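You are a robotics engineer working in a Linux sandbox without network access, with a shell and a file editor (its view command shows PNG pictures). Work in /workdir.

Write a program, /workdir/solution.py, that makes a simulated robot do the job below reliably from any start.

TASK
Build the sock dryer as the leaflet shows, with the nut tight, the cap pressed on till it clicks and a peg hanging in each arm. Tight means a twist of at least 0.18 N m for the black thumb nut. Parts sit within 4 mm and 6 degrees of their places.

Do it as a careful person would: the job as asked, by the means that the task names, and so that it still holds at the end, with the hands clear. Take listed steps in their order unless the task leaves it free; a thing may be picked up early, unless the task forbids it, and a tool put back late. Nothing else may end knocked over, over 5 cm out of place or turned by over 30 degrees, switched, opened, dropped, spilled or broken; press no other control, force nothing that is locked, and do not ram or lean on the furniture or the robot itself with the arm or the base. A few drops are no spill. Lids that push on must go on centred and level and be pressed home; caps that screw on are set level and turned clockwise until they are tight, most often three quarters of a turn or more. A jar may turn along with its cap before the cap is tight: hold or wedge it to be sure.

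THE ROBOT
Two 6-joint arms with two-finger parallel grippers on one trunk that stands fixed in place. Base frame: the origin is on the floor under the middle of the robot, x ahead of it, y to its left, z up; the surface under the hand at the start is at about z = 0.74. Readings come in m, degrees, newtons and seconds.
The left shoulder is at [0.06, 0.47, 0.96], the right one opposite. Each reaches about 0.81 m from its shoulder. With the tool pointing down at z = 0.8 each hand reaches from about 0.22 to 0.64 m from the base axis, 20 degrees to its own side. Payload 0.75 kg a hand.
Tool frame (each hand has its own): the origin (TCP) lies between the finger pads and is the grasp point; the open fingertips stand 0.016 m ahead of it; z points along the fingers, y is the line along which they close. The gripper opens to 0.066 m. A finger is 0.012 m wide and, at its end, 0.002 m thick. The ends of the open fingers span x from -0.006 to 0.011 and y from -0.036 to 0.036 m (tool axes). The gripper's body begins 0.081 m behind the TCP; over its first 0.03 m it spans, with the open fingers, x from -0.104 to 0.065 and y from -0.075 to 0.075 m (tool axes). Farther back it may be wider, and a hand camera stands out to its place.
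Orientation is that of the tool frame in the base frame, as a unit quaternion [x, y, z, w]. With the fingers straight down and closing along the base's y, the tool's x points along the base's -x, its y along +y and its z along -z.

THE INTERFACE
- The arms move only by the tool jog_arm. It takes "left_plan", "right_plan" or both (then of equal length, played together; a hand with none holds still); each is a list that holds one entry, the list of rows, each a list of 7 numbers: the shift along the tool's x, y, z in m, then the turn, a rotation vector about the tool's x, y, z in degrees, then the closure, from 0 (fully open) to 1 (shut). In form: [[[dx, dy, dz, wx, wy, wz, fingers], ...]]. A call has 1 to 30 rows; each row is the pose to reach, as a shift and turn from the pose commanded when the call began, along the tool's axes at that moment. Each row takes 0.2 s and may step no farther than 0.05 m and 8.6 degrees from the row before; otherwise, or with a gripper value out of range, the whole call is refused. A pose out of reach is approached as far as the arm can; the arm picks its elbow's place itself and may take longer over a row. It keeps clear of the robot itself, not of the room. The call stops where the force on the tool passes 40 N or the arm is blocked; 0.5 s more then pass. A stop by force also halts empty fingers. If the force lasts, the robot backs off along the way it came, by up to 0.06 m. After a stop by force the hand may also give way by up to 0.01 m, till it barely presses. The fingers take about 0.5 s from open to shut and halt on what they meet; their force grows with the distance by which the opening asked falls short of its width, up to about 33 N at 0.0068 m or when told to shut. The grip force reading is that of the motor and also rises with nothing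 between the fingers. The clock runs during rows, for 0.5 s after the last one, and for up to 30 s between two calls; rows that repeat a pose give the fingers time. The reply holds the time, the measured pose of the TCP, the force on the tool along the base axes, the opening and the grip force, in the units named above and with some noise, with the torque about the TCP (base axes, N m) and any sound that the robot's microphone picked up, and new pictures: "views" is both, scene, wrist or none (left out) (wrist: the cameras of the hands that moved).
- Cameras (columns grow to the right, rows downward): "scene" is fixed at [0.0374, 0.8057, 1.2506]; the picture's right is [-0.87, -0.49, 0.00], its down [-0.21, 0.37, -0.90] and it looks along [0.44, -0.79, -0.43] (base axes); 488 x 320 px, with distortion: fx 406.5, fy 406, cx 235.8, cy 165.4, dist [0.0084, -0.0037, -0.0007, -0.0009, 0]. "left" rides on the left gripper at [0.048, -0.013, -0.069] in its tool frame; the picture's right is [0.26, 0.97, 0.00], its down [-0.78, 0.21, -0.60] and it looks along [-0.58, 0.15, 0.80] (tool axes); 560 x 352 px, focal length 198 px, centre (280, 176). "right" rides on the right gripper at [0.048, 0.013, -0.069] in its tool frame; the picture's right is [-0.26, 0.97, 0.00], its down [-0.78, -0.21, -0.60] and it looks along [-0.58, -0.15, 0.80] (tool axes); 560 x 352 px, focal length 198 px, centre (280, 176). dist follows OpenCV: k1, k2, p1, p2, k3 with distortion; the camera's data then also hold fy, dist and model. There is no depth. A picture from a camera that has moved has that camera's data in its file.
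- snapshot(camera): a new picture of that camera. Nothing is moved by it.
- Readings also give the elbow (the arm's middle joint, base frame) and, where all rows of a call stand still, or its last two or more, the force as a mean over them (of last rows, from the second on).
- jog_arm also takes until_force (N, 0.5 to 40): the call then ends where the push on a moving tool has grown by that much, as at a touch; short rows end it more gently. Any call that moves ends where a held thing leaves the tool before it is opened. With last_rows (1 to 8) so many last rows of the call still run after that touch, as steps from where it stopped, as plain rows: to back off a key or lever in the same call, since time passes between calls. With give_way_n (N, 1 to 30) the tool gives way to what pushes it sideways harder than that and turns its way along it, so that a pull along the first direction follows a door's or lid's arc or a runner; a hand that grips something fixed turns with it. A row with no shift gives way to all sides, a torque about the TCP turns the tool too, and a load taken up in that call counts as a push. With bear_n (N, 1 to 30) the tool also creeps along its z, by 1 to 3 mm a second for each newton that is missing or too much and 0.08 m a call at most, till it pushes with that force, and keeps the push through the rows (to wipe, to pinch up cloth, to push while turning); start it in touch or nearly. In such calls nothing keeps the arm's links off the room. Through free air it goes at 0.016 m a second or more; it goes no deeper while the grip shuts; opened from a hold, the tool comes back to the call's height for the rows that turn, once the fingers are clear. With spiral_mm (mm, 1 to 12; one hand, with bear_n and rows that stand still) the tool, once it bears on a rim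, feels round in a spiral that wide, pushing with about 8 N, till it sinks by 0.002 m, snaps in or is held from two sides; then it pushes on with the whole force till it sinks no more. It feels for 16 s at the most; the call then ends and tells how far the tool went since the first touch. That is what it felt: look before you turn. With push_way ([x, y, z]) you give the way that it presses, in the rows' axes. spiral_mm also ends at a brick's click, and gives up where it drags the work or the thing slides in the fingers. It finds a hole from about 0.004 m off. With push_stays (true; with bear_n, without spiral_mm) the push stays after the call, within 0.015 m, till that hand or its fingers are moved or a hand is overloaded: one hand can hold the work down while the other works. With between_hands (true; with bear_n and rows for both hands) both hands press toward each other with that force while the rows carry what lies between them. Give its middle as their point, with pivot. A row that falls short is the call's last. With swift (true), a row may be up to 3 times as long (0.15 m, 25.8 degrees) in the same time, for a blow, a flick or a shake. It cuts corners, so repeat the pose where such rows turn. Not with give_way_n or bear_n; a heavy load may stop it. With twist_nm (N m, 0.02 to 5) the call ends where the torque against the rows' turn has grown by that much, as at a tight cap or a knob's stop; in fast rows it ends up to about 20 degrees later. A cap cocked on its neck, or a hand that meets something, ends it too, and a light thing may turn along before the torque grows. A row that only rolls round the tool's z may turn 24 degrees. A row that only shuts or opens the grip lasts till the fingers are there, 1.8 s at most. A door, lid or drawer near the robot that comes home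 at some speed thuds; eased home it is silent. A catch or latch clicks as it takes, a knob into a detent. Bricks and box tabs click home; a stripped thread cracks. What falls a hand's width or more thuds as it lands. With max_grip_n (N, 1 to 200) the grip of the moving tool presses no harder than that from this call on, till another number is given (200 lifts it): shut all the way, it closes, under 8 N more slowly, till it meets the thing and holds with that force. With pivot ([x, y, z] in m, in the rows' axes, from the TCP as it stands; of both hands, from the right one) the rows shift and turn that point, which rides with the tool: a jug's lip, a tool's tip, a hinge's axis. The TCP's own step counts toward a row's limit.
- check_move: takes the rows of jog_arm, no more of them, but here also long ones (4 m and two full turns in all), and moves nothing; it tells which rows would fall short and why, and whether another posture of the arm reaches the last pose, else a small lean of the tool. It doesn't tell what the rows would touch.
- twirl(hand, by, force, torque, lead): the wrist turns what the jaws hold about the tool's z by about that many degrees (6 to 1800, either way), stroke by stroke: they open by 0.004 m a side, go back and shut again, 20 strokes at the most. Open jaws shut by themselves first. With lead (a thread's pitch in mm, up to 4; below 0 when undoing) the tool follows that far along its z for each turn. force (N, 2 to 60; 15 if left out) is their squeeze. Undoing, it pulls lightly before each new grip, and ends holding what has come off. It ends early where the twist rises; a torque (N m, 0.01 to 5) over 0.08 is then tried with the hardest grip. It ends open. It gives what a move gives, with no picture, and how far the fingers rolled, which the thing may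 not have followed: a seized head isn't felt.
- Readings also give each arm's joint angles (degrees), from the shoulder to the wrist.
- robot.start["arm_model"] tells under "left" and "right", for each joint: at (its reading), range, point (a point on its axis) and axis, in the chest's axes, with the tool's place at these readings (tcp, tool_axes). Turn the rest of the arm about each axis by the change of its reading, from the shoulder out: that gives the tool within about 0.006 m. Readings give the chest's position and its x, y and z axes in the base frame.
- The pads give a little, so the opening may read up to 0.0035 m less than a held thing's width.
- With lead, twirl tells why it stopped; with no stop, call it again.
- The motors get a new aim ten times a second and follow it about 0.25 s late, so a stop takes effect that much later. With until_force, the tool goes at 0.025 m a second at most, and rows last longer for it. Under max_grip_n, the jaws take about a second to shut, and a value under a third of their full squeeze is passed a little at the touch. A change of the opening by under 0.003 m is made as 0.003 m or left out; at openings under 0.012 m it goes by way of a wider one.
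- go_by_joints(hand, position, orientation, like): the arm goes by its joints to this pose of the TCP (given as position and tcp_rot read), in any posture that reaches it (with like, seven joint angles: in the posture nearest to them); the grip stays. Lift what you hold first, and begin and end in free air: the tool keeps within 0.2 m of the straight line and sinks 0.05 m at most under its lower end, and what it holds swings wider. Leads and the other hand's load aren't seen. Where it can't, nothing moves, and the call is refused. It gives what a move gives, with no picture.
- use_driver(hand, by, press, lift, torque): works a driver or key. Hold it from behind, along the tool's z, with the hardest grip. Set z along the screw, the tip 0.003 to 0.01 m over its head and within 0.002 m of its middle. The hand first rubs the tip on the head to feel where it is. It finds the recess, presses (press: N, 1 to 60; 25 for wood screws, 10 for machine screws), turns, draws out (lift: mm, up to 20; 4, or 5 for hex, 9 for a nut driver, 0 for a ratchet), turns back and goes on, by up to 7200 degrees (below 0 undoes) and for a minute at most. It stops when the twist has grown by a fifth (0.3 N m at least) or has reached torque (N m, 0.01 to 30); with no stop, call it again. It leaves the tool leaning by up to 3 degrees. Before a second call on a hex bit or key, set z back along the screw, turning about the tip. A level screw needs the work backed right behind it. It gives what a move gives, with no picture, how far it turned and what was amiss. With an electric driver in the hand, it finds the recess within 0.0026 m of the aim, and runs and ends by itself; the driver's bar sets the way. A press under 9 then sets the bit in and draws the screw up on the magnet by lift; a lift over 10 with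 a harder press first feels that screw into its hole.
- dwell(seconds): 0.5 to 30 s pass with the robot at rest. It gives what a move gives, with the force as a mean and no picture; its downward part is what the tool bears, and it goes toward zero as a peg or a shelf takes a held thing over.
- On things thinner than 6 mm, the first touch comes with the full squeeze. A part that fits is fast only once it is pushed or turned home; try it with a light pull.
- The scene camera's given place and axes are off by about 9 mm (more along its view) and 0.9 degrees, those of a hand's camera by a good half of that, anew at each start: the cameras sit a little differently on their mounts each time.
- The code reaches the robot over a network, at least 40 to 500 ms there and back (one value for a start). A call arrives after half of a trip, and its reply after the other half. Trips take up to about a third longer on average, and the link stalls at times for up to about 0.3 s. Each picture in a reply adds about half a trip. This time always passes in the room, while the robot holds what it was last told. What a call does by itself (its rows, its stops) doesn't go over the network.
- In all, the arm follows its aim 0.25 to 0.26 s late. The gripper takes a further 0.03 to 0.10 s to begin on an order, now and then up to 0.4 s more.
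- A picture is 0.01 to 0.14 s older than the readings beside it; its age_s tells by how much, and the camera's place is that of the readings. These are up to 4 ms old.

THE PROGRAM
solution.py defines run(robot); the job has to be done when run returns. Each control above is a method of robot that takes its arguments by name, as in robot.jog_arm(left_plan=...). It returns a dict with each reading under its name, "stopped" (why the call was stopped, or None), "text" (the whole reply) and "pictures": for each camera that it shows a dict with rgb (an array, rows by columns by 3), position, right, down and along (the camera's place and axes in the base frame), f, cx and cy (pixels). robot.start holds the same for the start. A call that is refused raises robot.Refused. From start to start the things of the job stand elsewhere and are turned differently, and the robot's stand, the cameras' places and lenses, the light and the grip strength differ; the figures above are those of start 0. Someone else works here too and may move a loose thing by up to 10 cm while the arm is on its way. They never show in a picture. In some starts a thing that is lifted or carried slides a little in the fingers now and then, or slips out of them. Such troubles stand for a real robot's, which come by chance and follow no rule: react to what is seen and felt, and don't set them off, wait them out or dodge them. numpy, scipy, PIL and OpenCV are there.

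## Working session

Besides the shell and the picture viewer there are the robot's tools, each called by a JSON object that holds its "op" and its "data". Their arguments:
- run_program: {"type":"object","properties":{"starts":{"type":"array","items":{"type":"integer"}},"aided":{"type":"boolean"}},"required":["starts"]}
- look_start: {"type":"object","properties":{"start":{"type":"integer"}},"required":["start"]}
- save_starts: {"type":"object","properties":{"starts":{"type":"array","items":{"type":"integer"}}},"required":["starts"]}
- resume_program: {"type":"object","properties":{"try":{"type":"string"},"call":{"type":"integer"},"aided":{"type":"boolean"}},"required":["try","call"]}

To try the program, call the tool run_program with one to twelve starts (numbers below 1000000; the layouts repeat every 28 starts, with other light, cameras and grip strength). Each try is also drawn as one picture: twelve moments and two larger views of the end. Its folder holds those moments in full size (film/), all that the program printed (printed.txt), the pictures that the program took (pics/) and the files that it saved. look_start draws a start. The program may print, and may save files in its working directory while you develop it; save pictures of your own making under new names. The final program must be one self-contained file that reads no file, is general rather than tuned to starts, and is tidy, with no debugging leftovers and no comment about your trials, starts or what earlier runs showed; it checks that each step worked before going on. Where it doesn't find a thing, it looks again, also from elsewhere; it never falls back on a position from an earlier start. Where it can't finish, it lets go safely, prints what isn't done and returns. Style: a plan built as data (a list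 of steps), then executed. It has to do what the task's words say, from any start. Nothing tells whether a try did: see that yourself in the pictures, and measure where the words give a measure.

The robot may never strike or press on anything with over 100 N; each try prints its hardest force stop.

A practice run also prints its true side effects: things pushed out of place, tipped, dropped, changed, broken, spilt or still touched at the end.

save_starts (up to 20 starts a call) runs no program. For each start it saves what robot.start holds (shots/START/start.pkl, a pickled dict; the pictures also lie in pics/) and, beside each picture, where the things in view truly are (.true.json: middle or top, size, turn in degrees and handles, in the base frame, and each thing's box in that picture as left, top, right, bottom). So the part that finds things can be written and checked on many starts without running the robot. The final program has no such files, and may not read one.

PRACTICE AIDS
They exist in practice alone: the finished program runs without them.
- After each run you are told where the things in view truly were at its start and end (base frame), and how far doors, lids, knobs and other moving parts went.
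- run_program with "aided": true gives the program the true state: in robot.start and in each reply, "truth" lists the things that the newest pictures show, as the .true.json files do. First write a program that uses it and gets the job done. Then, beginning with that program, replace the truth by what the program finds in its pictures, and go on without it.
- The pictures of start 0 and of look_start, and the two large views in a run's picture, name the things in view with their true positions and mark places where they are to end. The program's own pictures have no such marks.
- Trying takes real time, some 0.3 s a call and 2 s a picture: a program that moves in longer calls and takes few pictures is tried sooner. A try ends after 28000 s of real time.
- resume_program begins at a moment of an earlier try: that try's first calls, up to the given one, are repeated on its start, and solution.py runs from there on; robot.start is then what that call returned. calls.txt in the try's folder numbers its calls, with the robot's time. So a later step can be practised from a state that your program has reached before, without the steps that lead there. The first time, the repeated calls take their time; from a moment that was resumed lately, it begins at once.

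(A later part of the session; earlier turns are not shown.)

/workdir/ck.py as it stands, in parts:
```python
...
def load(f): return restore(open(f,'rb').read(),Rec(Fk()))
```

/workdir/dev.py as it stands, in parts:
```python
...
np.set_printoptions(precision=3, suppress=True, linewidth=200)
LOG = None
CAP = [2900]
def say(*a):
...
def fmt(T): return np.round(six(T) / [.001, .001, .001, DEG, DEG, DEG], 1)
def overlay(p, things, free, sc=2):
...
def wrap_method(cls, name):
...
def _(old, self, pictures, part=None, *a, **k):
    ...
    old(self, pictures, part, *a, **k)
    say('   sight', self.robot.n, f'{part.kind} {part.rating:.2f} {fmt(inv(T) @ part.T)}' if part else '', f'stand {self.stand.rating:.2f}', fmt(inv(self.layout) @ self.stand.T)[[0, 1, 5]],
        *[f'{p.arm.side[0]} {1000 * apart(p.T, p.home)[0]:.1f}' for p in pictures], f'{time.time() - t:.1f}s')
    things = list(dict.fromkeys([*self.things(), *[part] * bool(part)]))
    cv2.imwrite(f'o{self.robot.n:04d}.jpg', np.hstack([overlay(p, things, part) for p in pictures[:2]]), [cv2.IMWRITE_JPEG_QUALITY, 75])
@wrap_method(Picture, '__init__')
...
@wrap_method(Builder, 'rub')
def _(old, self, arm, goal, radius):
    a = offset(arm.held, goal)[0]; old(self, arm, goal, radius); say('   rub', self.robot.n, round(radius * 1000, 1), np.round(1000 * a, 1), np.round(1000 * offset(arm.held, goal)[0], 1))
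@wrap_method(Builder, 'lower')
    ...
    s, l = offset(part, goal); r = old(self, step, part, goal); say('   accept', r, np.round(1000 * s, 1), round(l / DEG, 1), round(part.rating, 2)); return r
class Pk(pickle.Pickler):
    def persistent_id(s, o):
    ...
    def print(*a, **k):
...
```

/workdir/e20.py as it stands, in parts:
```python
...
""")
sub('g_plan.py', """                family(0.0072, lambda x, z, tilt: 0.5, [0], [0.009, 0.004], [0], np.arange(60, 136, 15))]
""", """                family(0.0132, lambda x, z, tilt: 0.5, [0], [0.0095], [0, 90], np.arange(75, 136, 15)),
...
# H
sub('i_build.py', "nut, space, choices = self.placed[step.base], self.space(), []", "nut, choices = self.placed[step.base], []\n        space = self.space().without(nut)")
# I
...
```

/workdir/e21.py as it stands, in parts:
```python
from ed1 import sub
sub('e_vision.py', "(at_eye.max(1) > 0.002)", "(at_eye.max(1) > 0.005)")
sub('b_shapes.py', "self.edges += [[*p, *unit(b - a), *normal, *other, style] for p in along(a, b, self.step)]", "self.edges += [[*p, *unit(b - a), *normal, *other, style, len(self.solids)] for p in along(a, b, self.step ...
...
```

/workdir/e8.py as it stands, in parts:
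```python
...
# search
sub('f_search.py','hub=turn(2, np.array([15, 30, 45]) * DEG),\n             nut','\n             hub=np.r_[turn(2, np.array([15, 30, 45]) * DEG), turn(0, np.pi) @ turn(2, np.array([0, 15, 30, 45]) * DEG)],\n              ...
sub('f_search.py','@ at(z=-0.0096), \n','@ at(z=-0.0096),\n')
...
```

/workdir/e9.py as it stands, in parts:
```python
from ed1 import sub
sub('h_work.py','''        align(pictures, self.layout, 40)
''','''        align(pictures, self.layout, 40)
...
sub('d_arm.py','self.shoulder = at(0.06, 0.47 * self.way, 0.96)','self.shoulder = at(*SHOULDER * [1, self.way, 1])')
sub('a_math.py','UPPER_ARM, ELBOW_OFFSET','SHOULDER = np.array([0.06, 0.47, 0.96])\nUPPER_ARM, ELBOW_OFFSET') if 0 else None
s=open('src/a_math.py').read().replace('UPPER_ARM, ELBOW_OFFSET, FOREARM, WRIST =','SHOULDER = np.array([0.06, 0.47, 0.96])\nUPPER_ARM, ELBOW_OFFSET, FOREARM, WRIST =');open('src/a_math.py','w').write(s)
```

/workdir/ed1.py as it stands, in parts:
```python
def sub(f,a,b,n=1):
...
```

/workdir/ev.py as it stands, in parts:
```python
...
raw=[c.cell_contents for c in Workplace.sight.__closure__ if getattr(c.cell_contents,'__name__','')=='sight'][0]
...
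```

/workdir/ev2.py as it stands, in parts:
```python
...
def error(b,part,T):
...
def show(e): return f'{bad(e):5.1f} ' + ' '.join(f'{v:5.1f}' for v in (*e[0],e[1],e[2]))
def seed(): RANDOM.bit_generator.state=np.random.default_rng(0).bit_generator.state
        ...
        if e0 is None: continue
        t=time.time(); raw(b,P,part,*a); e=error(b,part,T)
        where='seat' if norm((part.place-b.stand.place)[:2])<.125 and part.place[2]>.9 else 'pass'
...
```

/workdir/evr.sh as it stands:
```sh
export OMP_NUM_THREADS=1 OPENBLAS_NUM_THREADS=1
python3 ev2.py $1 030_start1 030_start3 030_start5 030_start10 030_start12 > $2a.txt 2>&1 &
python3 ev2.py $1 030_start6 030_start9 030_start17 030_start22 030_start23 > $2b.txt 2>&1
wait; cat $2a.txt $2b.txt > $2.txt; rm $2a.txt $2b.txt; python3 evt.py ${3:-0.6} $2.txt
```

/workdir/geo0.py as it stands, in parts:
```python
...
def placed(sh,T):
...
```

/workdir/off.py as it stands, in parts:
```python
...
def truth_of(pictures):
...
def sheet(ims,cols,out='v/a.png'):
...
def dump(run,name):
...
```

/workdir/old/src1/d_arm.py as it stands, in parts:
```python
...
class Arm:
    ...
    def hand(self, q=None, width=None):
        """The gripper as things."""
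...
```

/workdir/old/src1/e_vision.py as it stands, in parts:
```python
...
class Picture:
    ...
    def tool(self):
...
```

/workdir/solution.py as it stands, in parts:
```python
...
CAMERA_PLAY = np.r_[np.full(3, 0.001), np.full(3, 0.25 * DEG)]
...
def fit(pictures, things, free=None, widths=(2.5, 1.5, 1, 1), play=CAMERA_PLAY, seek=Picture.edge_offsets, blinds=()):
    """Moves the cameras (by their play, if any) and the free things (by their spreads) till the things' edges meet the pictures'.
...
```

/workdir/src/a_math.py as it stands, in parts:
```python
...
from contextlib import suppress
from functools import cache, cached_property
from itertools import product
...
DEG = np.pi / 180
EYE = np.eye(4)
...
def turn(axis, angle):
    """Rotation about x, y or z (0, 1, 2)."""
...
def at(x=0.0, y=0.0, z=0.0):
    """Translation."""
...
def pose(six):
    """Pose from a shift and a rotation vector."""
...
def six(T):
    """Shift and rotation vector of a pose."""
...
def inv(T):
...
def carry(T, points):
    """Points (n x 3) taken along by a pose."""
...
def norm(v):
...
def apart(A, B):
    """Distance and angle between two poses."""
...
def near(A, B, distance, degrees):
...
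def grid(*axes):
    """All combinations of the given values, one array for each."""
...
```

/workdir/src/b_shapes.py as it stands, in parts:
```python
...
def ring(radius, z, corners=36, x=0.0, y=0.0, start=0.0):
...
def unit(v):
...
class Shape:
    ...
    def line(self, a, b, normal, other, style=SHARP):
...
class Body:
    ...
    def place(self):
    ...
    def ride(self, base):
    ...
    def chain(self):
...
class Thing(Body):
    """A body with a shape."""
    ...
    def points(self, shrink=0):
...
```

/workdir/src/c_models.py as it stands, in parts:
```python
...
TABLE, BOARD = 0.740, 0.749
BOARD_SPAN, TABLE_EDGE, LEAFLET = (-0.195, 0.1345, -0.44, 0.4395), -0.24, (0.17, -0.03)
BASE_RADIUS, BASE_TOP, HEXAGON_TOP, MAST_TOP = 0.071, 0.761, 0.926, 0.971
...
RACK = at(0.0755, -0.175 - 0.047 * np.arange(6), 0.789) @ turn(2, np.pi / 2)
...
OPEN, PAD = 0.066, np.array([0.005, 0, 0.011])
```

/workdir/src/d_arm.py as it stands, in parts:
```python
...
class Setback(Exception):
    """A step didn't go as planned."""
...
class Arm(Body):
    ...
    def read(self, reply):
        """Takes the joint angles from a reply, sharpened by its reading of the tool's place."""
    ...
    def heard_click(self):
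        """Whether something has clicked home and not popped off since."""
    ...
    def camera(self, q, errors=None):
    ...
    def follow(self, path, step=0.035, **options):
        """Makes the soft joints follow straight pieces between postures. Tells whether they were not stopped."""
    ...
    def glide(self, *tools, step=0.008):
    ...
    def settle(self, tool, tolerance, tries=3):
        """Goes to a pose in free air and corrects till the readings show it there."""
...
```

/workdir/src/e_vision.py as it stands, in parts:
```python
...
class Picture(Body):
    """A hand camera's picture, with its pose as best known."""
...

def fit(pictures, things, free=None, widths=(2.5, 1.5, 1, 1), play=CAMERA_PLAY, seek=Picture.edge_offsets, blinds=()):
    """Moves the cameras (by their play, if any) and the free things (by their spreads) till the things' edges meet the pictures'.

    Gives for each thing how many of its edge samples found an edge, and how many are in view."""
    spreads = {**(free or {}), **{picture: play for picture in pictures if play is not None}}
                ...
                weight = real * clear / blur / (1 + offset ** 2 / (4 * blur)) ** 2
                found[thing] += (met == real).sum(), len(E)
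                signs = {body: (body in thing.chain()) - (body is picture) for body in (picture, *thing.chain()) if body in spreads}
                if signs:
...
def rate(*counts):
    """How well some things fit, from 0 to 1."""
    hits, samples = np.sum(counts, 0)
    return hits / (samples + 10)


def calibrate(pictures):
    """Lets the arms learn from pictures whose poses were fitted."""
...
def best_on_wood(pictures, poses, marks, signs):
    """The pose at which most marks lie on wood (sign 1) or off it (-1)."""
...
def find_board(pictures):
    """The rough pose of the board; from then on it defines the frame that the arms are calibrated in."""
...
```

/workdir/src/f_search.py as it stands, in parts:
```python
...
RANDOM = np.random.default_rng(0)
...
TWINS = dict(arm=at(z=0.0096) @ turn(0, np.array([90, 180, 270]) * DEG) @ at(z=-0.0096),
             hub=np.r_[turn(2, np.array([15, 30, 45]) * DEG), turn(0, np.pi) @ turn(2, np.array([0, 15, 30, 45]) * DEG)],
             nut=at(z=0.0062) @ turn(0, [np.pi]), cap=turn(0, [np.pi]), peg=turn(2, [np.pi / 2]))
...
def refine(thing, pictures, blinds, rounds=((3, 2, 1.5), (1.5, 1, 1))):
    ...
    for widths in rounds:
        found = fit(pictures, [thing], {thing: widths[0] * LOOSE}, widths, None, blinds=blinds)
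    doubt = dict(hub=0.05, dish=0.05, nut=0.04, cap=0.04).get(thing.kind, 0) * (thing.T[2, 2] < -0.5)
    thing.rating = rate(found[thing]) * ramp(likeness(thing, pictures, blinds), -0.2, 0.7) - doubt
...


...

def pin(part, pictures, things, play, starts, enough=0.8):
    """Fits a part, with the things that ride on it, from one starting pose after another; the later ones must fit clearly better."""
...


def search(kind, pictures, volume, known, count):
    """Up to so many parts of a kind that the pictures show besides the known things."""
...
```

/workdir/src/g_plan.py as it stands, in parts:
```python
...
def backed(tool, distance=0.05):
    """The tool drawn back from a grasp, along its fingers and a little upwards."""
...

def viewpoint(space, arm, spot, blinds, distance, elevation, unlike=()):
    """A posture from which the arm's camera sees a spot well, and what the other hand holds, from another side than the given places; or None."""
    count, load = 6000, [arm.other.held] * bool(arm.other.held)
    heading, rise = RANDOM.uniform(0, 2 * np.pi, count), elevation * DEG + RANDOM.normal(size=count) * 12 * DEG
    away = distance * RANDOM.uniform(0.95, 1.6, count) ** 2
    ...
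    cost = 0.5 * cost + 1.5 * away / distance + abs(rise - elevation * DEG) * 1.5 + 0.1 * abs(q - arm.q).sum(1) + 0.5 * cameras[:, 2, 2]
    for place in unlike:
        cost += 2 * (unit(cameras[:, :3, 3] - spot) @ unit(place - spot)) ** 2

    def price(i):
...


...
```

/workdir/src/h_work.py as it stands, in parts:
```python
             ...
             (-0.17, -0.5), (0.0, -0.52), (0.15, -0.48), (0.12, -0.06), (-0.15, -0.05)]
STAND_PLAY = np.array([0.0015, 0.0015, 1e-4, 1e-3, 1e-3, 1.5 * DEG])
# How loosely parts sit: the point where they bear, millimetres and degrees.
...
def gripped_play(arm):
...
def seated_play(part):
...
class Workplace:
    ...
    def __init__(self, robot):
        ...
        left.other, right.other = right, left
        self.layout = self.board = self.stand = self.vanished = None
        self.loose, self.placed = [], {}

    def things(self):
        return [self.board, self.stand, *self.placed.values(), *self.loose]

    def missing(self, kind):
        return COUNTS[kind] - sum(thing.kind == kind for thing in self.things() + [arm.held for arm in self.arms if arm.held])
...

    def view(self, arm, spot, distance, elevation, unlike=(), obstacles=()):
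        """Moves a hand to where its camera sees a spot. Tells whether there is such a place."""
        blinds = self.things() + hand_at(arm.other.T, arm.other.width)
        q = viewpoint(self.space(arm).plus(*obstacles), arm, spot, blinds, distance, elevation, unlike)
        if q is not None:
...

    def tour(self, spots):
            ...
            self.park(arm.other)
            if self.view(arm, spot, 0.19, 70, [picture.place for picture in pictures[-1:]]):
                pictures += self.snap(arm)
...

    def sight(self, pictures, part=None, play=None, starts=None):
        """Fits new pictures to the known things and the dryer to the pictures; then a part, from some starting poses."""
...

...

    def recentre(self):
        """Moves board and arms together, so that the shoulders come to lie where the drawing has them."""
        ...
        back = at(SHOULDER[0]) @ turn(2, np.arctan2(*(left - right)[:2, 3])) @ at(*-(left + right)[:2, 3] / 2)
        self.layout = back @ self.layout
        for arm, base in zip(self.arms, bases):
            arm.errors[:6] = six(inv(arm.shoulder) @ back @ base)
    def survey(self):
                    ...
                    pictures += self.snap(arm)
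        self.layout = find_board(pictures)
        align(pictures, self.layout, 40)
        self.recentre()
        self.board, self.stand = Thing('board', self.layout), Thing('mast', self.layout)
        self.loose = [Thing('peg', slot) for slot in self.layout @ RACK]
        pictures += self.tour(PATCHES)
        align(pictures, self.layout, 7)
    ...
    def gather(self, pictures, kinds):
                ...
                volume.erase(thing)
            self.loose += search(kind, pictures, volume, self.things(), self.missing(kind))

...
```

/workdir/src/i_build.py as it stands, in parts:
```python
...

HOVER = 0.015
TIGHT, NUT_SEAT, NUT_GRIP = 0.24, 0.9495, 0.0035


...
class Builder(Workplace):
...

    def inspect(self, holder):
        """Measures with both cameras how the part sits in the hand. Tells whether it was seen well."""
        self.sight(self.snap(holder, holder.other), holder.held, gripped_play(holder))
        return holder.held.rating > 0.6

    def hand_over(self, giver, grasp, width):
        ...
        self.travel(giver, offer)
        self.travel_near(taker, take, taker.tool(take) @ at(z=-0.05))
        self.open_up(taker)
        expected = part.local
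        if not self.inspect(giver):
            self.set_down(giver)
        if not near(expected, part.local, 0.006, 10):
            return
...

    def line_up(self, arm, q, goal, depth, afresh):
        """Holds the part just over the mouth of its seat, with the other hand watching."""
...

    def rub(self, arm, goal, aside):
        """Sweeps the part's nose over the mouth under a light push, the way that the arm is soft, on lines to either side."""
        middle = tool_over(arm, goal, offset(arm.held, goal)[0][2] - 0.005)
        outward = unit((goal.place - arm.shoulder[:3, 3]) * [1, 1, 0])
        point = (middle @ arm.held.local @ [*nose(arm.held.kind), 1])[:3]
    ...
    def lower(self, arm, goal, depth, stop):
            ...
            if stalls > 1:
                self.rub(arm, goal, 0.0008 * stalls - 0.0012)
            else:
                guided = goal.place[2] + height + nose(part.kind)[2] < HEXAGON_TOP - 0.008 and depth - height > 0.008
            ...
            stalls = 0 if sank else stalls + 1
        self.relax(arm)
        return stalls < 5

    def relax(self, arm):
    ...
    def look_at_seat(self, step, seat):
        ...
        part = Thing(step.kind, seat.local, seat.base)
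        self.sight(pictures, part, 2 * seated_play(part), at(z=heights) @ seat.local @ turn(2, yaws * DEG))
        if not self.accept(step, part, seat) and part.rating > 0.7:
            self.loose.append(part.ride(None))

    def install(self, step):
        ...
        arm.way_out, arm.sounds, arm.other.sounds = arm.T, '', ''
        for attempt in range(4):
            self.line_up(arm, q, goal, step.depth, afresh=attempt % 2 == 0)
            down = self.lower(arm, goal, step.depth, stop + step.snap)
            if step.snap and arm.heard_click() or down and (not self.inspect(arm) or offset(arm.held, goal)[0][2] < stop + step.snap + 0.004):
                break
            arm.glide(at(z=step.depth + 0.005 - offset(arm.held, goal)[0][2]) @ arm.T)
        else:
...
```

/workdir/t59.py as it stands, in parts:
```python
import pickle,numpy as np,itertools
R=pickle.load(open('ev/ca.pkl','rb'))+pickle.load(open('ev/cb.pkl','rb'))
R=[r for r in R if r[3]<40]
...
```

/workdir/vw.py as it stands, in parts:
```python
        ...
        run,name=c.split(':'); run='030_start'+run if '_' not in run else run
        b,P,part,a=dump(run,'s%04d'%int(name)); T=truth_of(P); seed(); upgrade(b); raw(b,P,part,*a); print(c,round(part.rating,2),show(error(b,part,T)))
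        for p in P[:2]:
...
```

```bash
cd /workdir; export OMP_NUM_THREADS=1 OPENBLAS_NUM_THREADS=1; cat > t61.py <<'EOF'
from ev2 import *
for run in sys.argv[1:]:
    out=[]
    for f in sorted(glob.glob(f'runs/{run}/s[0-9]*.pkl'))[::2 if '12' not in run else 1]:
        name=f[-9:-4]; b,P,part,a=dump(run,name)
        if '12' in run and int(name[1:])<950: continue
        marks=[t for t in b.things() if t is not part]; b.stand.home=b.stand.local
        free={b.stand:STAND_PLAY}|{t:seated_play(t) for t in b.placed.values() if t is not part}
        found=fit(P,marks,free,(4,3,2,1.5,1),2*CAMERA_PLAY,blinds=[part]*bool(part))
        c=np.sum([found[t] for t in marks if t not in free],0)
        rim=Thing('rim',EYE,b.board); b.board.home=b.board.local; B=b.board.T
        w=fit(P,[rim],{b.board:np.array([.01,.01,1e-4,1e-3,1e-3,1*DEG])},(10,7,4,3),None,Picture.wood_offsets,blinds=marks[:1]+marks[2:])[rim]
        out.append((int(name[1:]),rate(c),c[1],apart(B,b.board.T)[0]*1000,w[1],w[0]))
    X=np.array(out); Y=X[X[:,2]>60]
    print(run,len(X),len(Y),'rate pct',np.percentile(Y[:,1],[0,5,10,25,50]).round(2),'wood shift pct',np.percentile(X[X[:,4]>20,3],[50,75,90,95,100]).round(1))
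    if '12' in run: print(' '.join(f'{n:.0f}:{r:.2f}/{c:.0f}/{s:.0f}({w:.0f})' for n,r,c,s,w,_ in X))
EOF
python3 t61.py 030_start12 030_start1 030_start3 & python3 t61.py 030_start6 030_start9 030_start17; wait
```

```text
030_start12 18 13 rate pct [0.29 0.29 0.29 0.33 0.4 ] wood shift pct [5.2 6.3 8.3 9.5 9.9]
971:0.71/38/7(42) 999:0.73/35/9(37) 1027:0.74/36/7(39) 1055:0.73/35/6(38) 1081:0.78/328/2(71) 1094:0.85/287/3(27) 1098:0.74/395/5(105) 1124:0.29/219/4(50) 1169:0.29/295/5(66) 1217:0.30/309/10(46) 1263:0.39/380/3(51) 1267:0.33/476/2(79) 1270:0.38/385/3(99) 1298:0.25/57/6(49) 1301:0.49/378/5(96) 1316:0.40/326/5(177) 1321:0.73/68/2(7) 1325:0.60/116/0(13)
030_start1 70 69 rate pct [0.67 0.74 0.8  0.85 0.88] wood shift pct [ 0.9  1.3  3.   6.4 43.5]
030_start3 71 70 rate pct [0.76 0.81 0.82 0.84 0.87] wood shift pct [1.4 3.1 5.  5.4 9.7]
030_start6 47 44 rate pct [0.64 0.75 0.75 0.8  0.86] wood shift pct [1.1 1.5 2.4 3.3 6.2]
030_start9 79 76 rate pct [0.76 0.79 0.8  0.83 0.87] wood shift pct [1.  1.9 3.  3.5 5.5]
030_start17 75 72 rate pct [0.67 0.77 0.79 0.83 0.86] wood shift pct [ 1.4  2.3  3.7  7.7 16.1]
```

```bash
cd /workdir; export OMP_NUM_THREADS=1 OPENBLAS_NUM_THREADS=1; cat > t62.py <<'EOF'
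from t59 import *
import t59
def g2(S,k,wt=(1,1,1,1),wh=1):
    g=(S[:,0]*4+S[:,1]).astype(int); n=np.bincount(g,minlength=8); h=np.bincount(g,met(S),minlength=8); w=1/(n+k)*np.r_[np.array(wt)*wh,wt]
    return (h*w).sum(),(n*w).sum()
for k,wt,wh,base,pr in [(5,(1,1,1,1),1,.5,.05),(10,(1,1,1,1),1,.5,.05),(10,(1,1,1,1),1,.5,.1),(10,(1,1,1,1),1,.4,.05),(10,(1,2,1,1),1,.5,.05),(10,(1,2,1,1),1,.5,.1),(10,(1,1,1,1),.5,.5,.05),(20,(1,1,1,1),1,.5,.05),(10,(1,2,.7,.7),.5,.5,.05)]:
    def sc(c):
        h,n=g2(c[6],k,wt,wh); return h-base*n-pr*min(np.linalg.norm(c[4]),8)-.3*(np.linalg.norm(c[3][3:])>1)
    def ra(c):
        h,n=g2(c[6],k,wt,wh); return h/(n+.25)
    test(f'{k} {wt} {wh} {base} {pr}'.replace(', ',','),sc,ra,0,None)
A=pickle.load(open('ev/ca.pkl','rb'))+pickle.load(open('ev/cb.pkl','rb'))
def ev(c):
    h,n=g2(c[6],10); return h-.5*n
for lab,sel in (('true twin',lambda r:r[3]>40),('false',lambda r:r[3]<6)):
    d=[max(ev(c) for c in r[6] if c[1]==0 and c[0] in(1,2,3))-max(ev(c) for c in r[6] if c[1]==0 and c[0] not in(1,2,3)) for r in A if sel(r)]
    print(lab,np.sort(d)[-24:].round(2))
EOF
python3 t62.py
```

```text
5 (1,1,1,1) 1 0.5 0.05       | bad  43 very  12 med 1.70 thr 0.59 badacc  27   4 oracle 19 | bad   8 very   8 med 1.78 thr 0.63 badacc   7   7 oracle 2
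10 (1,1,1,1) 1 0.5 0.05      | bad  40 very  12 med 1.70 thr 0.59 badacc  24   4 oracle 19 | bad   9 very   8 med 1.80 thr 0.63 badacc   8   7 oracle 2
10 (1,1,1,1) 1 0.5 0.1       | bad  42 very  14 med 1.68 thr 0.58 badacc  24   4 oracle 19 | bad  10 very   9 med 1.80 thr 0.63 badacc   8   7 oracle 2
10 (1,1,1,1) 1 0.4 0.05      | bad  41 very  13 med 1.70 thr 0.59 badacc  25   4 oracle 19 | bad   9 very   8 med 1.80 thr 0.63 badacc   8   7 oracle 2
10 (1,2,1,1) 1 0.5 0.05      | bad  47 very  12 med 1.76 thr 0.58 badacc  27   2 oracle 19 | bad  10 very   7 med 1.82 thr 0.62 badacc   7   5 oracle 2
10 (1,2,1,1) 1 0.5 0.1       | bad  46 very  14 med 1.69 thr 0.58 badacc  25   4 oracle 19 | bad  11 very   8 med 1.82 thr 0.62 badacc   9   6 oracle 2
10 (1,1,1,1) 0.5 0.5 0.05    | bad  48 very  14 med 1.76 thr 0.59 badacc  30   3 oracle 19 | bad  10 very   9 med 1.82 thr 0.62 badacc   8   7 oracle 2
20 (1,1,1,1) 1 0.5 0.05      | bad  40 very  14 med 1.68 thr 0.58 badacc  23   6 oracle 19 | bad  10 very   9 med 1.78 thr 0.62 badacc   8   7 oracle 2
10 (1,2,0.7,0.7) 0.5 0.5 0.05 | bad  52 very  12 med 1.80 thr 0.59 badacc  33   2 oracle 19 | bad   9 very   7 med 1.85 thr 0.62 badacc   6   5 oracle 2
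true twin [-0.48 -0.45 -0.44 -0.35 -0.33 -0.29 -0.26 -0.23 -0.21 -0.15 -0.09 -0.04
 -0.02 -0.01 -0.01 -0.   -0.    0.18  0.25  0.32  0.37  0.37]
false [-0.12 -0.12 -0.11 -0.09 -0.07 -0.07 -0.07 -0.06 -0.06 -0.05 -0.04 -0.04
 -0.04 -0.04 -0.03 -0.02 -0.02 -0.02 -0.01 -0.    0.01  0.03  0.05  0.16]
```

```bash
cd /workdir; for f in runs/030_*/trace.txt; do grep -A3 "lower.*True" $f | awk -v f=$f '/lower/{n=NR} NR==n+1&&/sight/{r=$4; k=$3; s=$2} /accept/{ if(r<0.68) print substr(f,10,8),s,k,r,$0}'; done; grep -h "   sight" runs/030_*/trace.txt | awk '{t=$NF; sub("s","",t); s+=t; n++} END{print n, s}';  grep -h "   pick\|from_hand" runs/030_*/trace.txt | awk '{t=$2; sub("s","",t); s[$1]+=t; n[$1]++} END{for(k in s) print k,n[k], s[k]}'
```

```text
start17/ 1536 peg 0.62    accept True [-0.4 -0.1  0.3] 0.5 0.8
start17/ 1727 peg 0.62    accept True [-1.  -0.6 -0. ] 2.8 0.7
start23/ 1449 peg 0.67    accept True [0.2 0.7 0.3] 1.0 0.74
start3/t 1419 peg 0.67    accept True [ 0.1 -2.5  0.6] 0.8 0.64
start3/t 1570 peg 0.62    accept True [0.4 0.1 0.9] 0.9 0.81
start3/t 1614 peg 0.63    accept True [0.3 0.4 0.4] 0.6 0.74
start3/t 1660 peg 0.65    accept True [-0.2  0.5  0.3] 1.1 0.69
start5/t 280 sleeve 0.66    accept True [-0.1  0.1  0.5] 0.7 0.67
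start6/t 513 arm 0.64    accept True [-0.  -0.8  1.8] 3.3 0.72
start6/t 689 arm 0.67    accept False [-0.2  0.5 -1.5] 2.7 0.2
start9/t 578 arm 0.63    accept True [ 0.4 -0.7  1.6] 3.6 0.92
start9/t 834 arm 0.52    accept True [0.8 0.8 1.1] 2.7 0.67
1557 598.9
from_hand 248 66.8
pick 187 1253.2
```

```bash
cd /workdir; export OMP_NUM_THREADS=1 OPENBLAS_NUM_THREADS=1; cat > e22.py <<'EOF'
from ed1 import sub
# ---- vision
sub('e_vision.py', "seek=Picture.edge_offsets, blinds=()):", "seek=Picture.edge_offsets, blinds=(), evenly=True):")
sub('e_vision.py', "Gives for each thing how many of its edge samples found an edge, and how many are in view.", "Gives for each thing how much of it met an edge and how much is in view; evenly, each of its pieces counts about 1 in a picture.")
sub('e_vision.py', """                found[thing] += (met == real).sum(), len(E)
""", """                share = 1 / ((E[:, 13] == E[:, 13:]).sum(1) + 10) if evenly else np.full(len(E), 0.025)
                found[thing] += share @ (met == real), share.sum()
""")
sub('e_vision.py', "return hits / (samples + 10)", "return hits / (samples + 0.25)")
sub('f_search.py', "widths, None, blinds=blinds)\n    doubt", "widths, None, blinds=blinds, evenly=False)\n    doubt")
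s=open('src/f_search.py').read()
a=s.index('def pin('); b=s.index('def search(')
open('src/f_search.py','w').write(s[:a]+'''def strays(play, twins=()):
    """Ways in which a thing may have moved: not at all, into a pose that looks alike, and by more and more times its play."""
    moves = pose(RANDOM.normal(size=(64, 6)) @ play.T * np.linspace(0.5, 6, 64)[:, None])
    if len(twins):
        moves[3::4] = moves[:16] @ RANDOM.choice(twins, 16)
    return np.array([EYE, *twins, *moves])


def pin(part, pictures, things, play, moves):
    """Fits a part, with the things that ride on it, after each of some moves. The farther it ends, the more it must explain."""
    group, start, fits = [part] + [thing for thing in things if part in thing.chain()[1:]], part.local, []
    free = {part: play} | {picture: 1.5 * CAMERA_PLAY for picture in pictures if picture is part.base and len(pictures) > 2}
    for move in moves:
        part.home = start @ move
        for body in free:
            body.local = body.home
        for widths in ((4, 3, 2), (1.5, 1.5, 1)):
            counts = fit(pictures, group, free, widths, None, blinds=[thing for thing in things if thing not in group]).values()
        moved = six(inv(start) @ part.local)
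        doubt = 0.05 * min(norm(np.linalg.solve(play, moved)), 6) + 0.2 * (part.base in pictures and norm(moved[3:]) > 1)
        fits.append((sum(counts) @ [1, -0.5] - doubt, rate(*counts), part.home, [body.local for body in free]))
        _, part.rating, part.home, poses = max(fits, key=lambda fit: fit[0])
        if len(fits) >= 4 and part.rating > 0.78:
            break
    for body, local in zip(free, poses):
        body.local = local


'''+s[b:])
# ---- viewpoint
sub('g_plan.py', """def viewpoint(space, arm, spot, blinds, distance, elevation, unlike=()):
    \"\"\"A posture from which the arm's camera sees a spot well, and what the other hand holds, from another side than the given places; or None.\"\"\"
""", """def viewpoint(space, arm, spot, blinds, distance, elevation, across=()):
    \"\"\"A posture from which the arm's camera sees a spot well, and what the other hand holds, looking across some directions; or None.\"\"\"
""")
sub('g_plan.py', "RANDOM.normal(size=count) * 12 * DEG", "RANDOM.normal(size=count) * 15 * DEG")
sub('g_plan.py', """    for place in unlike:
        cost += 2 * (unit(cameras[:, :3, 3] - spot) @ unit(place - spot)) ** 2
""", """    sight = unit(spot - cameras[:, :3, 3])
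    cost += 2 * sum((sight @ way) ** 2 for way in across)
    for part in load:
        x, y, z = np.moveaxis(carry(inv(cameras) @ part.T, part.shape.corners[::3]), -1, 0)
        behind = carry(space.to_board, spot + sight * np.minimum((spot[2] - TABLE) / np.maximum(-sight[:, 2:], 1e-3), 0.5))
        cost += 3 * ((abs(x) > 1.3 * z) | (y < -0.85 * z) | (y > 0.1 * z)).mean(1) + 0.7 * ((behind[:, 0] > LEAFLET[0]) & (behind[:, 1] < 0))
""")
# ---- workplace
sub('h_work.py', "STAND_PLAY = np.array([0.0015, 0.0015, 1e-4, 1e-3, 1e-3, 1.5 * DEG])", """STAND_PLAY = np.diag([0.0015, 0.0015, 1e-4, 1e-3, 1e-3, 1.5 * DEG])
BOARD_PLAY = np.diag([0.0007, 0.0007, 1e-5, 1e-5, 1e-5, 0.07 * DEG])""")
sub('h_work.py', """        self.layout = self.board = self.stand = self.vanished = None
        self.loose, self.placed = [], {}
""", """        self.board = self.stand = self.vanished = None
        self.loose, self.placed = [], {}

    @property
    def layout(self):
        return self.board.T
""")
sub('h_work.py', "def view(self, arm, spot, distance, elevation, unlike=(), obstacles=()):", "def view(self, arm, spot, distance, elevation, across=(), obstacles=()):")
sub('h_work.py', "distance, elevation, unlike)", "distance, elevation, across)")
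sub('h_work.py', "[picture.place for picture in pictures[-1:]]", "[unit(picture.place - spot) for picture in pictures[-1:]]")
s=open('src/h_work.py').read()
a=s.index('    def sight('); b=s.index('    def recentre(')
open('src/h_work.py','w').write(s[:a]+'''    def sight(self, pictures, part=None, play=None, moves=None):
        """Fits new pictures to the known things, and board and dryer to the pictures; then a part, which may have made some moves."""
        holding = [picture for picture in pictures if picture.arm.held]
        for picture in holding:
            picture.arm.held.ride(picture)
        self.board.home, self.stand.home = self.board.local, self.stand.local
        marks = [thing for thing in self.things() if thing is not part]
        free = {self.board: BOARD_PLAY, self.stand: STAND_PLAY} | {thing: seated_play(thing) for thing in self.placed.values() if thing is not part}
        found = fit(pictures, marks, free, (4, 3, 2, 1.5, 1), 2 * CAMERA_PLAY, blinds=[part] * bool(part))
        for body, least in ((self.board, 0.52), (self.stand, 0.45)):
            counts = [found[thing] for thing in marks if (self.stand in thing.chain()) == (body is self.stand)]
            if rate(*counts) < least and sum(counts)[1] > 1.5:
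                self.find_again(body, pictures)
                found = fit(pictures, marks, free, (3, 2, 1.5, 1), 2 * CAMERA_PLAY, blinds=[part] * bool(part))
        if part:
            for picture in holding:
                picture.home = picture.local
            pin(part, pictures, marks, play, strays(play, TWINS.get(part.kind, ())) if moves is None else moves)
            marks, free[part] = [*marks, part], play
        for thing, counts in fit(pictures, marks, free, (1.5, 1, 1)).items():
            thing.rating = rate(counts)
        calibrate(pictures)
        for picture in pictures:
            if abs(picture.arm.q - picture.q).max() < 0.5 * DEG:
                picture.arm.drift = picture.T @ inv(picture.arm.camera(picture.q)) @ picture.arm.drift
        for picture in holding:
            picture.arm.held.ride(picture.arm)

    def find_again(self, body, pictures):
        """Looks for board or stand round its last known pose; it is taken to have moved only if it fits much better there."""
        for thing in [*pictures, body, *self.placed.values()]:
            thing.local = thing.home
        before, play = body.local, 2 * STAND_PLAY if body is self.stand else 4 * BOARD_PLAY
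        moves = strays(play / 1.5)
        if body is self.stand:
            rims = np.r_[ring(BASE_RADIUS - 0.006, BASE_TOP), ring(BASE_RADIUS + 0.012, BOARD)]
            darkest = best_on_wood(pictures, body.T @ at(*grid(*[np.arange(-0.11, 0.111, 0.004)] * 2)), rims, np.repeat([-1, 1], 36))
            moves = np.r_[moves, inv(body.T) @ darkest @ moves[:24]]
        pin(body, pictures, self.things(), play, moves[:1])
        rating, body.local = body.rating, before
        pin(body, pictures, self.things(), play, moves)
        body.local = body.home = body.local if body.rating > rating + 0.15 else before

'''+s[b:])
sub('h_work.py', "        self.layout = back @ self.layout\n", "        self.board.local = back @ self.board.local\n")
sub('h_work.py', "        self.layout = find_board(pictures)\n", "        self.board = Thing('board', find_board(pictures))\n")
sub('h_work.py', """        self.board, self.stand = Thing('board', self.layout), Thing('mast', self.layout)
        self.loose = [Thing('peg', slot) for slot in self.layout @ RACK]
""", """        self.stand, self.loose = Thing('mast', EYE, self.board), [Thing('peg', slot, self.board) for slot in RACK]
""")
sub('h_work.py', "self.loose += search(kind, pictures, volume, self.things(), self.missing(kind))", "self.loose += [part.ride(self.board) for part in search(kind, pictures, volume, self.things(), self.missing(kind))]")
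# ---- builder
sub('i_build.py', '''    def inspect(self, holder):
        """Measures with both cameras how the part sits in the hand. Tells whether it was seen well."""
        self.sight(self.snap(holder, holder.other), holder.held, gripped_play(holder))
        return holder.held.rating > 0.6
''', '''    def inspect(self, holder, earlier=()):
        """Measures how the part sits in the hand, with both cameras and any earlier pictures. Tells whether it was seen well."""
        part, play = holder.held, gripped_play(holder)
        self.sight([*self.snap(holder, holder.other), *earlier], part, play, strays(play * SLIPPING, TWINS.get(part.kind, ())))
        return part.rating > 0.6

    def side_view(self, holder, spot, across=(), obstacles=()):
        """A picture by the other hand along the line between the holder's pads, which shows best how the part has slid; or none."""
        x, y, z = holder.T[:3, :3].T
        with suppress(Blocked):
            if self.view(holder.other, spot, 0.12, 25 + 35 * abs(y[2]), [x, z, *across], obstacles):
                return self.snap(holder.other)
        return []

    def watch(self, holder, spot, sweep, vary=False):
        """Inspects the held part from two sides; the other hand stays where it sees a spot, clear of a sweep."""
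        whim = [unit(RANDOM.normal(size=3))] * vary
        earlier = self.side_view(holder, spot, whim, sweep)
        self.view(holder.other, spot, 0.11, 25, [unit(picture.place - spot) for picture in earlier] + whim, sweep)
        return self.inspect(holder, earlier)
''')
sub('i_build.py', """        self.travel_near(taker, take, taker.tool(take) @ at(z=-0.05))
        self.open_up(taker)
        expected = part.local
        if not self.inspect(giver):
            self.set_down(giver)
""", """        expected, earlier = part.local, self.side_view(giver, part.place)
        self.travel_near(taker, take, taker.tool(take) @ at(z=-0.05))
        self.open_up(taker)
        if not self.inspect(giver, earlier):
            self.set_down(giver)
""")
s=open('src/i_build.py').read()
a=s.index('    def line_up('); b=s.index('    def rub(')
open('src/i_build.py','w').write(s[:a]+'''    def line_up(self, arm, goal, depth, watch):
        """Holds the part just over the mouth of its seat, with the other hand watching."""
        expected, misses, afresh = arm.held.local, 0, True
        for _ in range(6):
            afresh = not (watch(misses > 0) if afresh else self.inspect(arm))
            misses += afresh
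            if misses == 3:
                arm.glide(arm.way_out)
                self.set_down(arm)
            if not afresh:
                if not near(expected, arm.held.local, 0.006, 8):
                    raise Setback(f'the {arm.held.kind} has shifted in the hand')
                shift, lean = offset(arm.held, goal)
                arm.settle(tool_over(arm, goal, depth + 0.004), 0.0006, 4)
                if norm((shift - [0, 0, depth + 0.004]) * [1, 1, 0.5]) < 0.002 and lean < 3 * DEG:
                    break

'''+s[b:])
sub('i_build.py', """        for attempt in range(4):
            self.line_up(arm, q, goal, step.depth, afresh=attempt % 2 == 0)
            down = self.lower(arm, goal, step.depth, stop + step.snap)
            if step.snap and arm.heard_click() or down and (not self.inspect(arm) or offset(arm.held, goal)[0][2] < stop + step.snap + 0.004):
                break
""", """        sweep = [arm.points(p, OPEN) for p in arm.line(q, [backed(arm.tool(q)), arm.tool(q), at(z=step.depth) @ arm.tool(q)], 0.04)]
        mouth = (at(z=step.depth + 0.004) @ goal.T @ [*nose(step.kind), 1])[:3]
        for _ in range(3):
            self.line_up(arm, goal, step.depth, partial(self.watch, arm, mouth, sweep))
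            down = self.lower(arm, goal, step.depth, stop + step.snap)
            if step.snap and arm.heard_click():
                break
            if down and (self.inspect(arm) or self.watch(arm, arm.held.place, sweep)) and offset(arm.held, goal)[0][2] < stop + step.snap + 0.004:
                break
""")
sub('a_math.py', "from functools import cache, cached_property", "from functools import cache, cached_property, partial")
sub('i_build.py', "HOVER = 0.015\n", "HOVER = 0.015\nSLIPPING = [1, 0.3, 0.6, 0.3, 1, 0.3]\n")
sub('i_build.py', "at(z=heights) @ seat.local @ turn(2, yaws * DEG))", "at(z=heights) @ turn(2, yaws * DEG))")
sub('i_build.py', "self.loose.append(part.ride(None))", "self.loose.append(part.ride(self.board))")
# F
sub('i_build.py', """    def rub(self, arm, goal, aside):
        \"\"\"Sweeps the part's nose over the mouth under a light push, the way that the arm is soft, on lines to either side.\"\"\"
        middle = tool_over(arm, goal, offset(arm.held, goal)[0][2] - 0.005)
""", """    def rub(self, arm, goal, aside, deeper):
        \"\"\"Sweeps the part's nose over the mouth under a light push, the way that the arm is soft, on lines to either side.\"\"\"
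        middle = tool_over(arm, goal, offset(arm.held, goal)[0][2] - deeper)
""")
sub('i_build.py', "                self.rub(arm, goal, 0.0008 * stalls - 0.0012)\n", "                entered = part.kind != 'peg' and height < depth - 0.005\n                self.rub(arm, goal, 0.0008 * stalls - 0.0012, 0.005 + 0.004 * (stalls - 1) * entered)\n")
sub('i_build.py', """        self.relax(arm)
        return stalls < 5
""", """        arm.follow([arm.q])
        return stalls < 5
""")
d=open('dev.py').read()
d=d.replace("def _(old, self, arm, goal, radius):\n    a = offset(arm.held, goal)[0]; old(self, arm, goal, radius);","def _(old, self, arm, goal, radius, deeper):\n    a = offset(arm.held, goal)[0]; old(self, arm, goal, radius, deeper);")
d=d.replace("f'stand {self.stand.rating:.2f}', fmt(inv(self.layout) @ self.stand.T)[[0, 1, 5]],","f'stand {self.stand.rating:.2f}', fmt(inv(self.layout) @ self.stand.T)[[0, 1, 5]], f'board {self.board.rating:.2f}', np.round(self.board.place[:2] * 1000, 1),")
d=d.replace("for p in pictures[:2]]), [cv2","for p in pictures[:3]]), [cv2")
d=d.replace("class Pk(pickle.Pickler):","""@wrap_method(Workplace, 'find_again')
def _(old, self, body, pictures):
    T = body.T; old(self, body, pictures); say('   again', self.robot.n, body.kind, round(body.rating, 2), fmt(inv(T) @ body.T))
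class Pk(pickle.Pickler):""")
open('dev.py','w').write(d)
EOF
python3 e22.py
cat > shim.py <<'EOF'
def upgrade(b):
    if b.stand.base is None:
        b.__dict__.pop('layout',None); b.stand.ride(b.board)
        for t in b.loose:
            if t.base is None: t.ride(b.board)
def held_args(b,part,a):
    if any(x.held is part for x in b.arms): return (a[0],strays(a[0]*SLIPPING,TWINS.get(part.kind,())))
    if len(a)>1 and a[1] is not None and norm(a[1][0]-EYE).max()>1e-6: return (a[0],inv(a[1][0])@a[1])
    return a
EOF
sed -i 's/t=time.time(); raw(b,P,part,\*a)/t=time.time(); raw(b,P,part,*held_args(b,part,a))/' ev2.py; sed -i 's/raw(b,P,part,\*a)/raw(b,P,part,*held_args(b,part,a))/' vw.py
sed -i "s/^LOG = None/LOG = None/" dev.py; time sh evr.sh arm ev/a1; grep -c again ev/a1.txt; grep again ev/a1.txt | head -20
```

```text
seat 262 accepted 226 err of accepted: med 1.6 75 2.8 90 4.7 | bad accepted 40 very 18 | good rejected 7 bad rejected 29
pass 103 accepted 96 err of accepted: med 2.0 75 3.0 90 5.0 | bad accepted 10 very 7 | good rejected 4 bad rejected 3
time 0.96
12
   again 480 mast 0.41 [-0.2  0.2  0.   0.   0.   0.5]
   again 484 mast 0.39 [-0.6 -0.6  0.  -0.   0.  -1.3]
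   again 488 mast 0.38 [ 0.8 -0.3 -0.   0.   0.   0.7]
   again 754 mast 0.37 [-0.8  0.  -0.   0.1  0.  -0. ]
   again 761 mast 0.37 [-1.  -0.6 -0.   0.1  0.   0.8]
   again 845 mast 0.58 [-1.3  6.2  0.1  0.1  0.3  5. ]
   again 981 mast 0.44 [ 5.1 -0.8  0.5 -0.1 -0.  -3.2]
   again 1012 mast 0.38 [-1.6  0.3  0.1 -0.1  0.   0.2]
   again 1062 board 0.44 [-0.4 -0.3 -0.   0.  -0.  -0. ]
   again 771 mast 0.0 [-0.3 -0.9 -0.   0.  -0.  -0.1]
   again 790 mast 0.24 [ 0.9  1.5  0.  -0.   0.   0.3]
   again 532 mast 0.6 [-3.5  0.9 -0.2 -0.6  0.3  1.9]
real	3m18.380s
user	5m56.426s
sys	0m0.716s
```

```bash
cd /workdir; export OMP_NUM_THREADS=1 OPENBLAS_NUM_THREADS=1; cat > vf.py <<'EOF'
from ev2 import *
ims=[]
for c in sys.argv[1:]:
    run,name=c.split(':'); run='030_start'+run if '_' not in run else run
    b,P,part,a=dump(run,'s%04d'%int(name)); T=truth_of(P); seed(); upgrade(b); raw(b,P,part,*(held_args(b,part,a) if part else a))
    e=part and error(b,part,T); print(c,part and round(part.rating,2),e and show(e),b.stand.rating,b.board.rating,[fmt(inv(p.arm.camera(p.q))@p.T) for p in P])
    for p in P:
        im=cv2.resize(overlay(p,list(dict.fromkeys([*b.things(),*[part]*bool(part)])),part),None,fx=.75,fy=.75,interpolation=cv2.INTER_AREA); cv2.putText(im,c,(5,20),0,.7,(0,255,255),2); ims.append(im)
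sheet(ims,2)
EOF
python3 vf.py 5:480 5:754 6:790
```

```text
   again 480 mast 0.41 [-0.2  0.2  0.   0.   0.   0.5]
5:480 0.51   8.9   0.1  -4.4  12.8   0.7  -1.9 0.4027497971069841 0.6078148085441091 [array([-0., -0.,  0.,  0.,  0.,  0.]), array([ 0.,  0., -0., -0.,  0., -0.])]
   again 754 mast 0.37 [-0.8  0.  -0.   0.1  0.  -0. ]
5:754 0.49   3.6   0.2  -0.4   1.2   4.9   1.1 0.4795168263677268 0.6638282271895792 [array([ 0., -0., -0., -0., -0., -0.]), array([ 0., -0., -0.,  0.,  0.,  0.])]
   again 790 mast 0.24 [ 0.9  1.5  0.  -0.   0.   0.3]
6:790 0.68  20.5 -18.5   8.9  -1.2  -0.5   0.3 0.422065023626949 0.5714285714285715 [array([ 0.,  0.,  0., -0., -0., -0.]), array([-0.,  0., -0.,  0., -0., -0.])]
```

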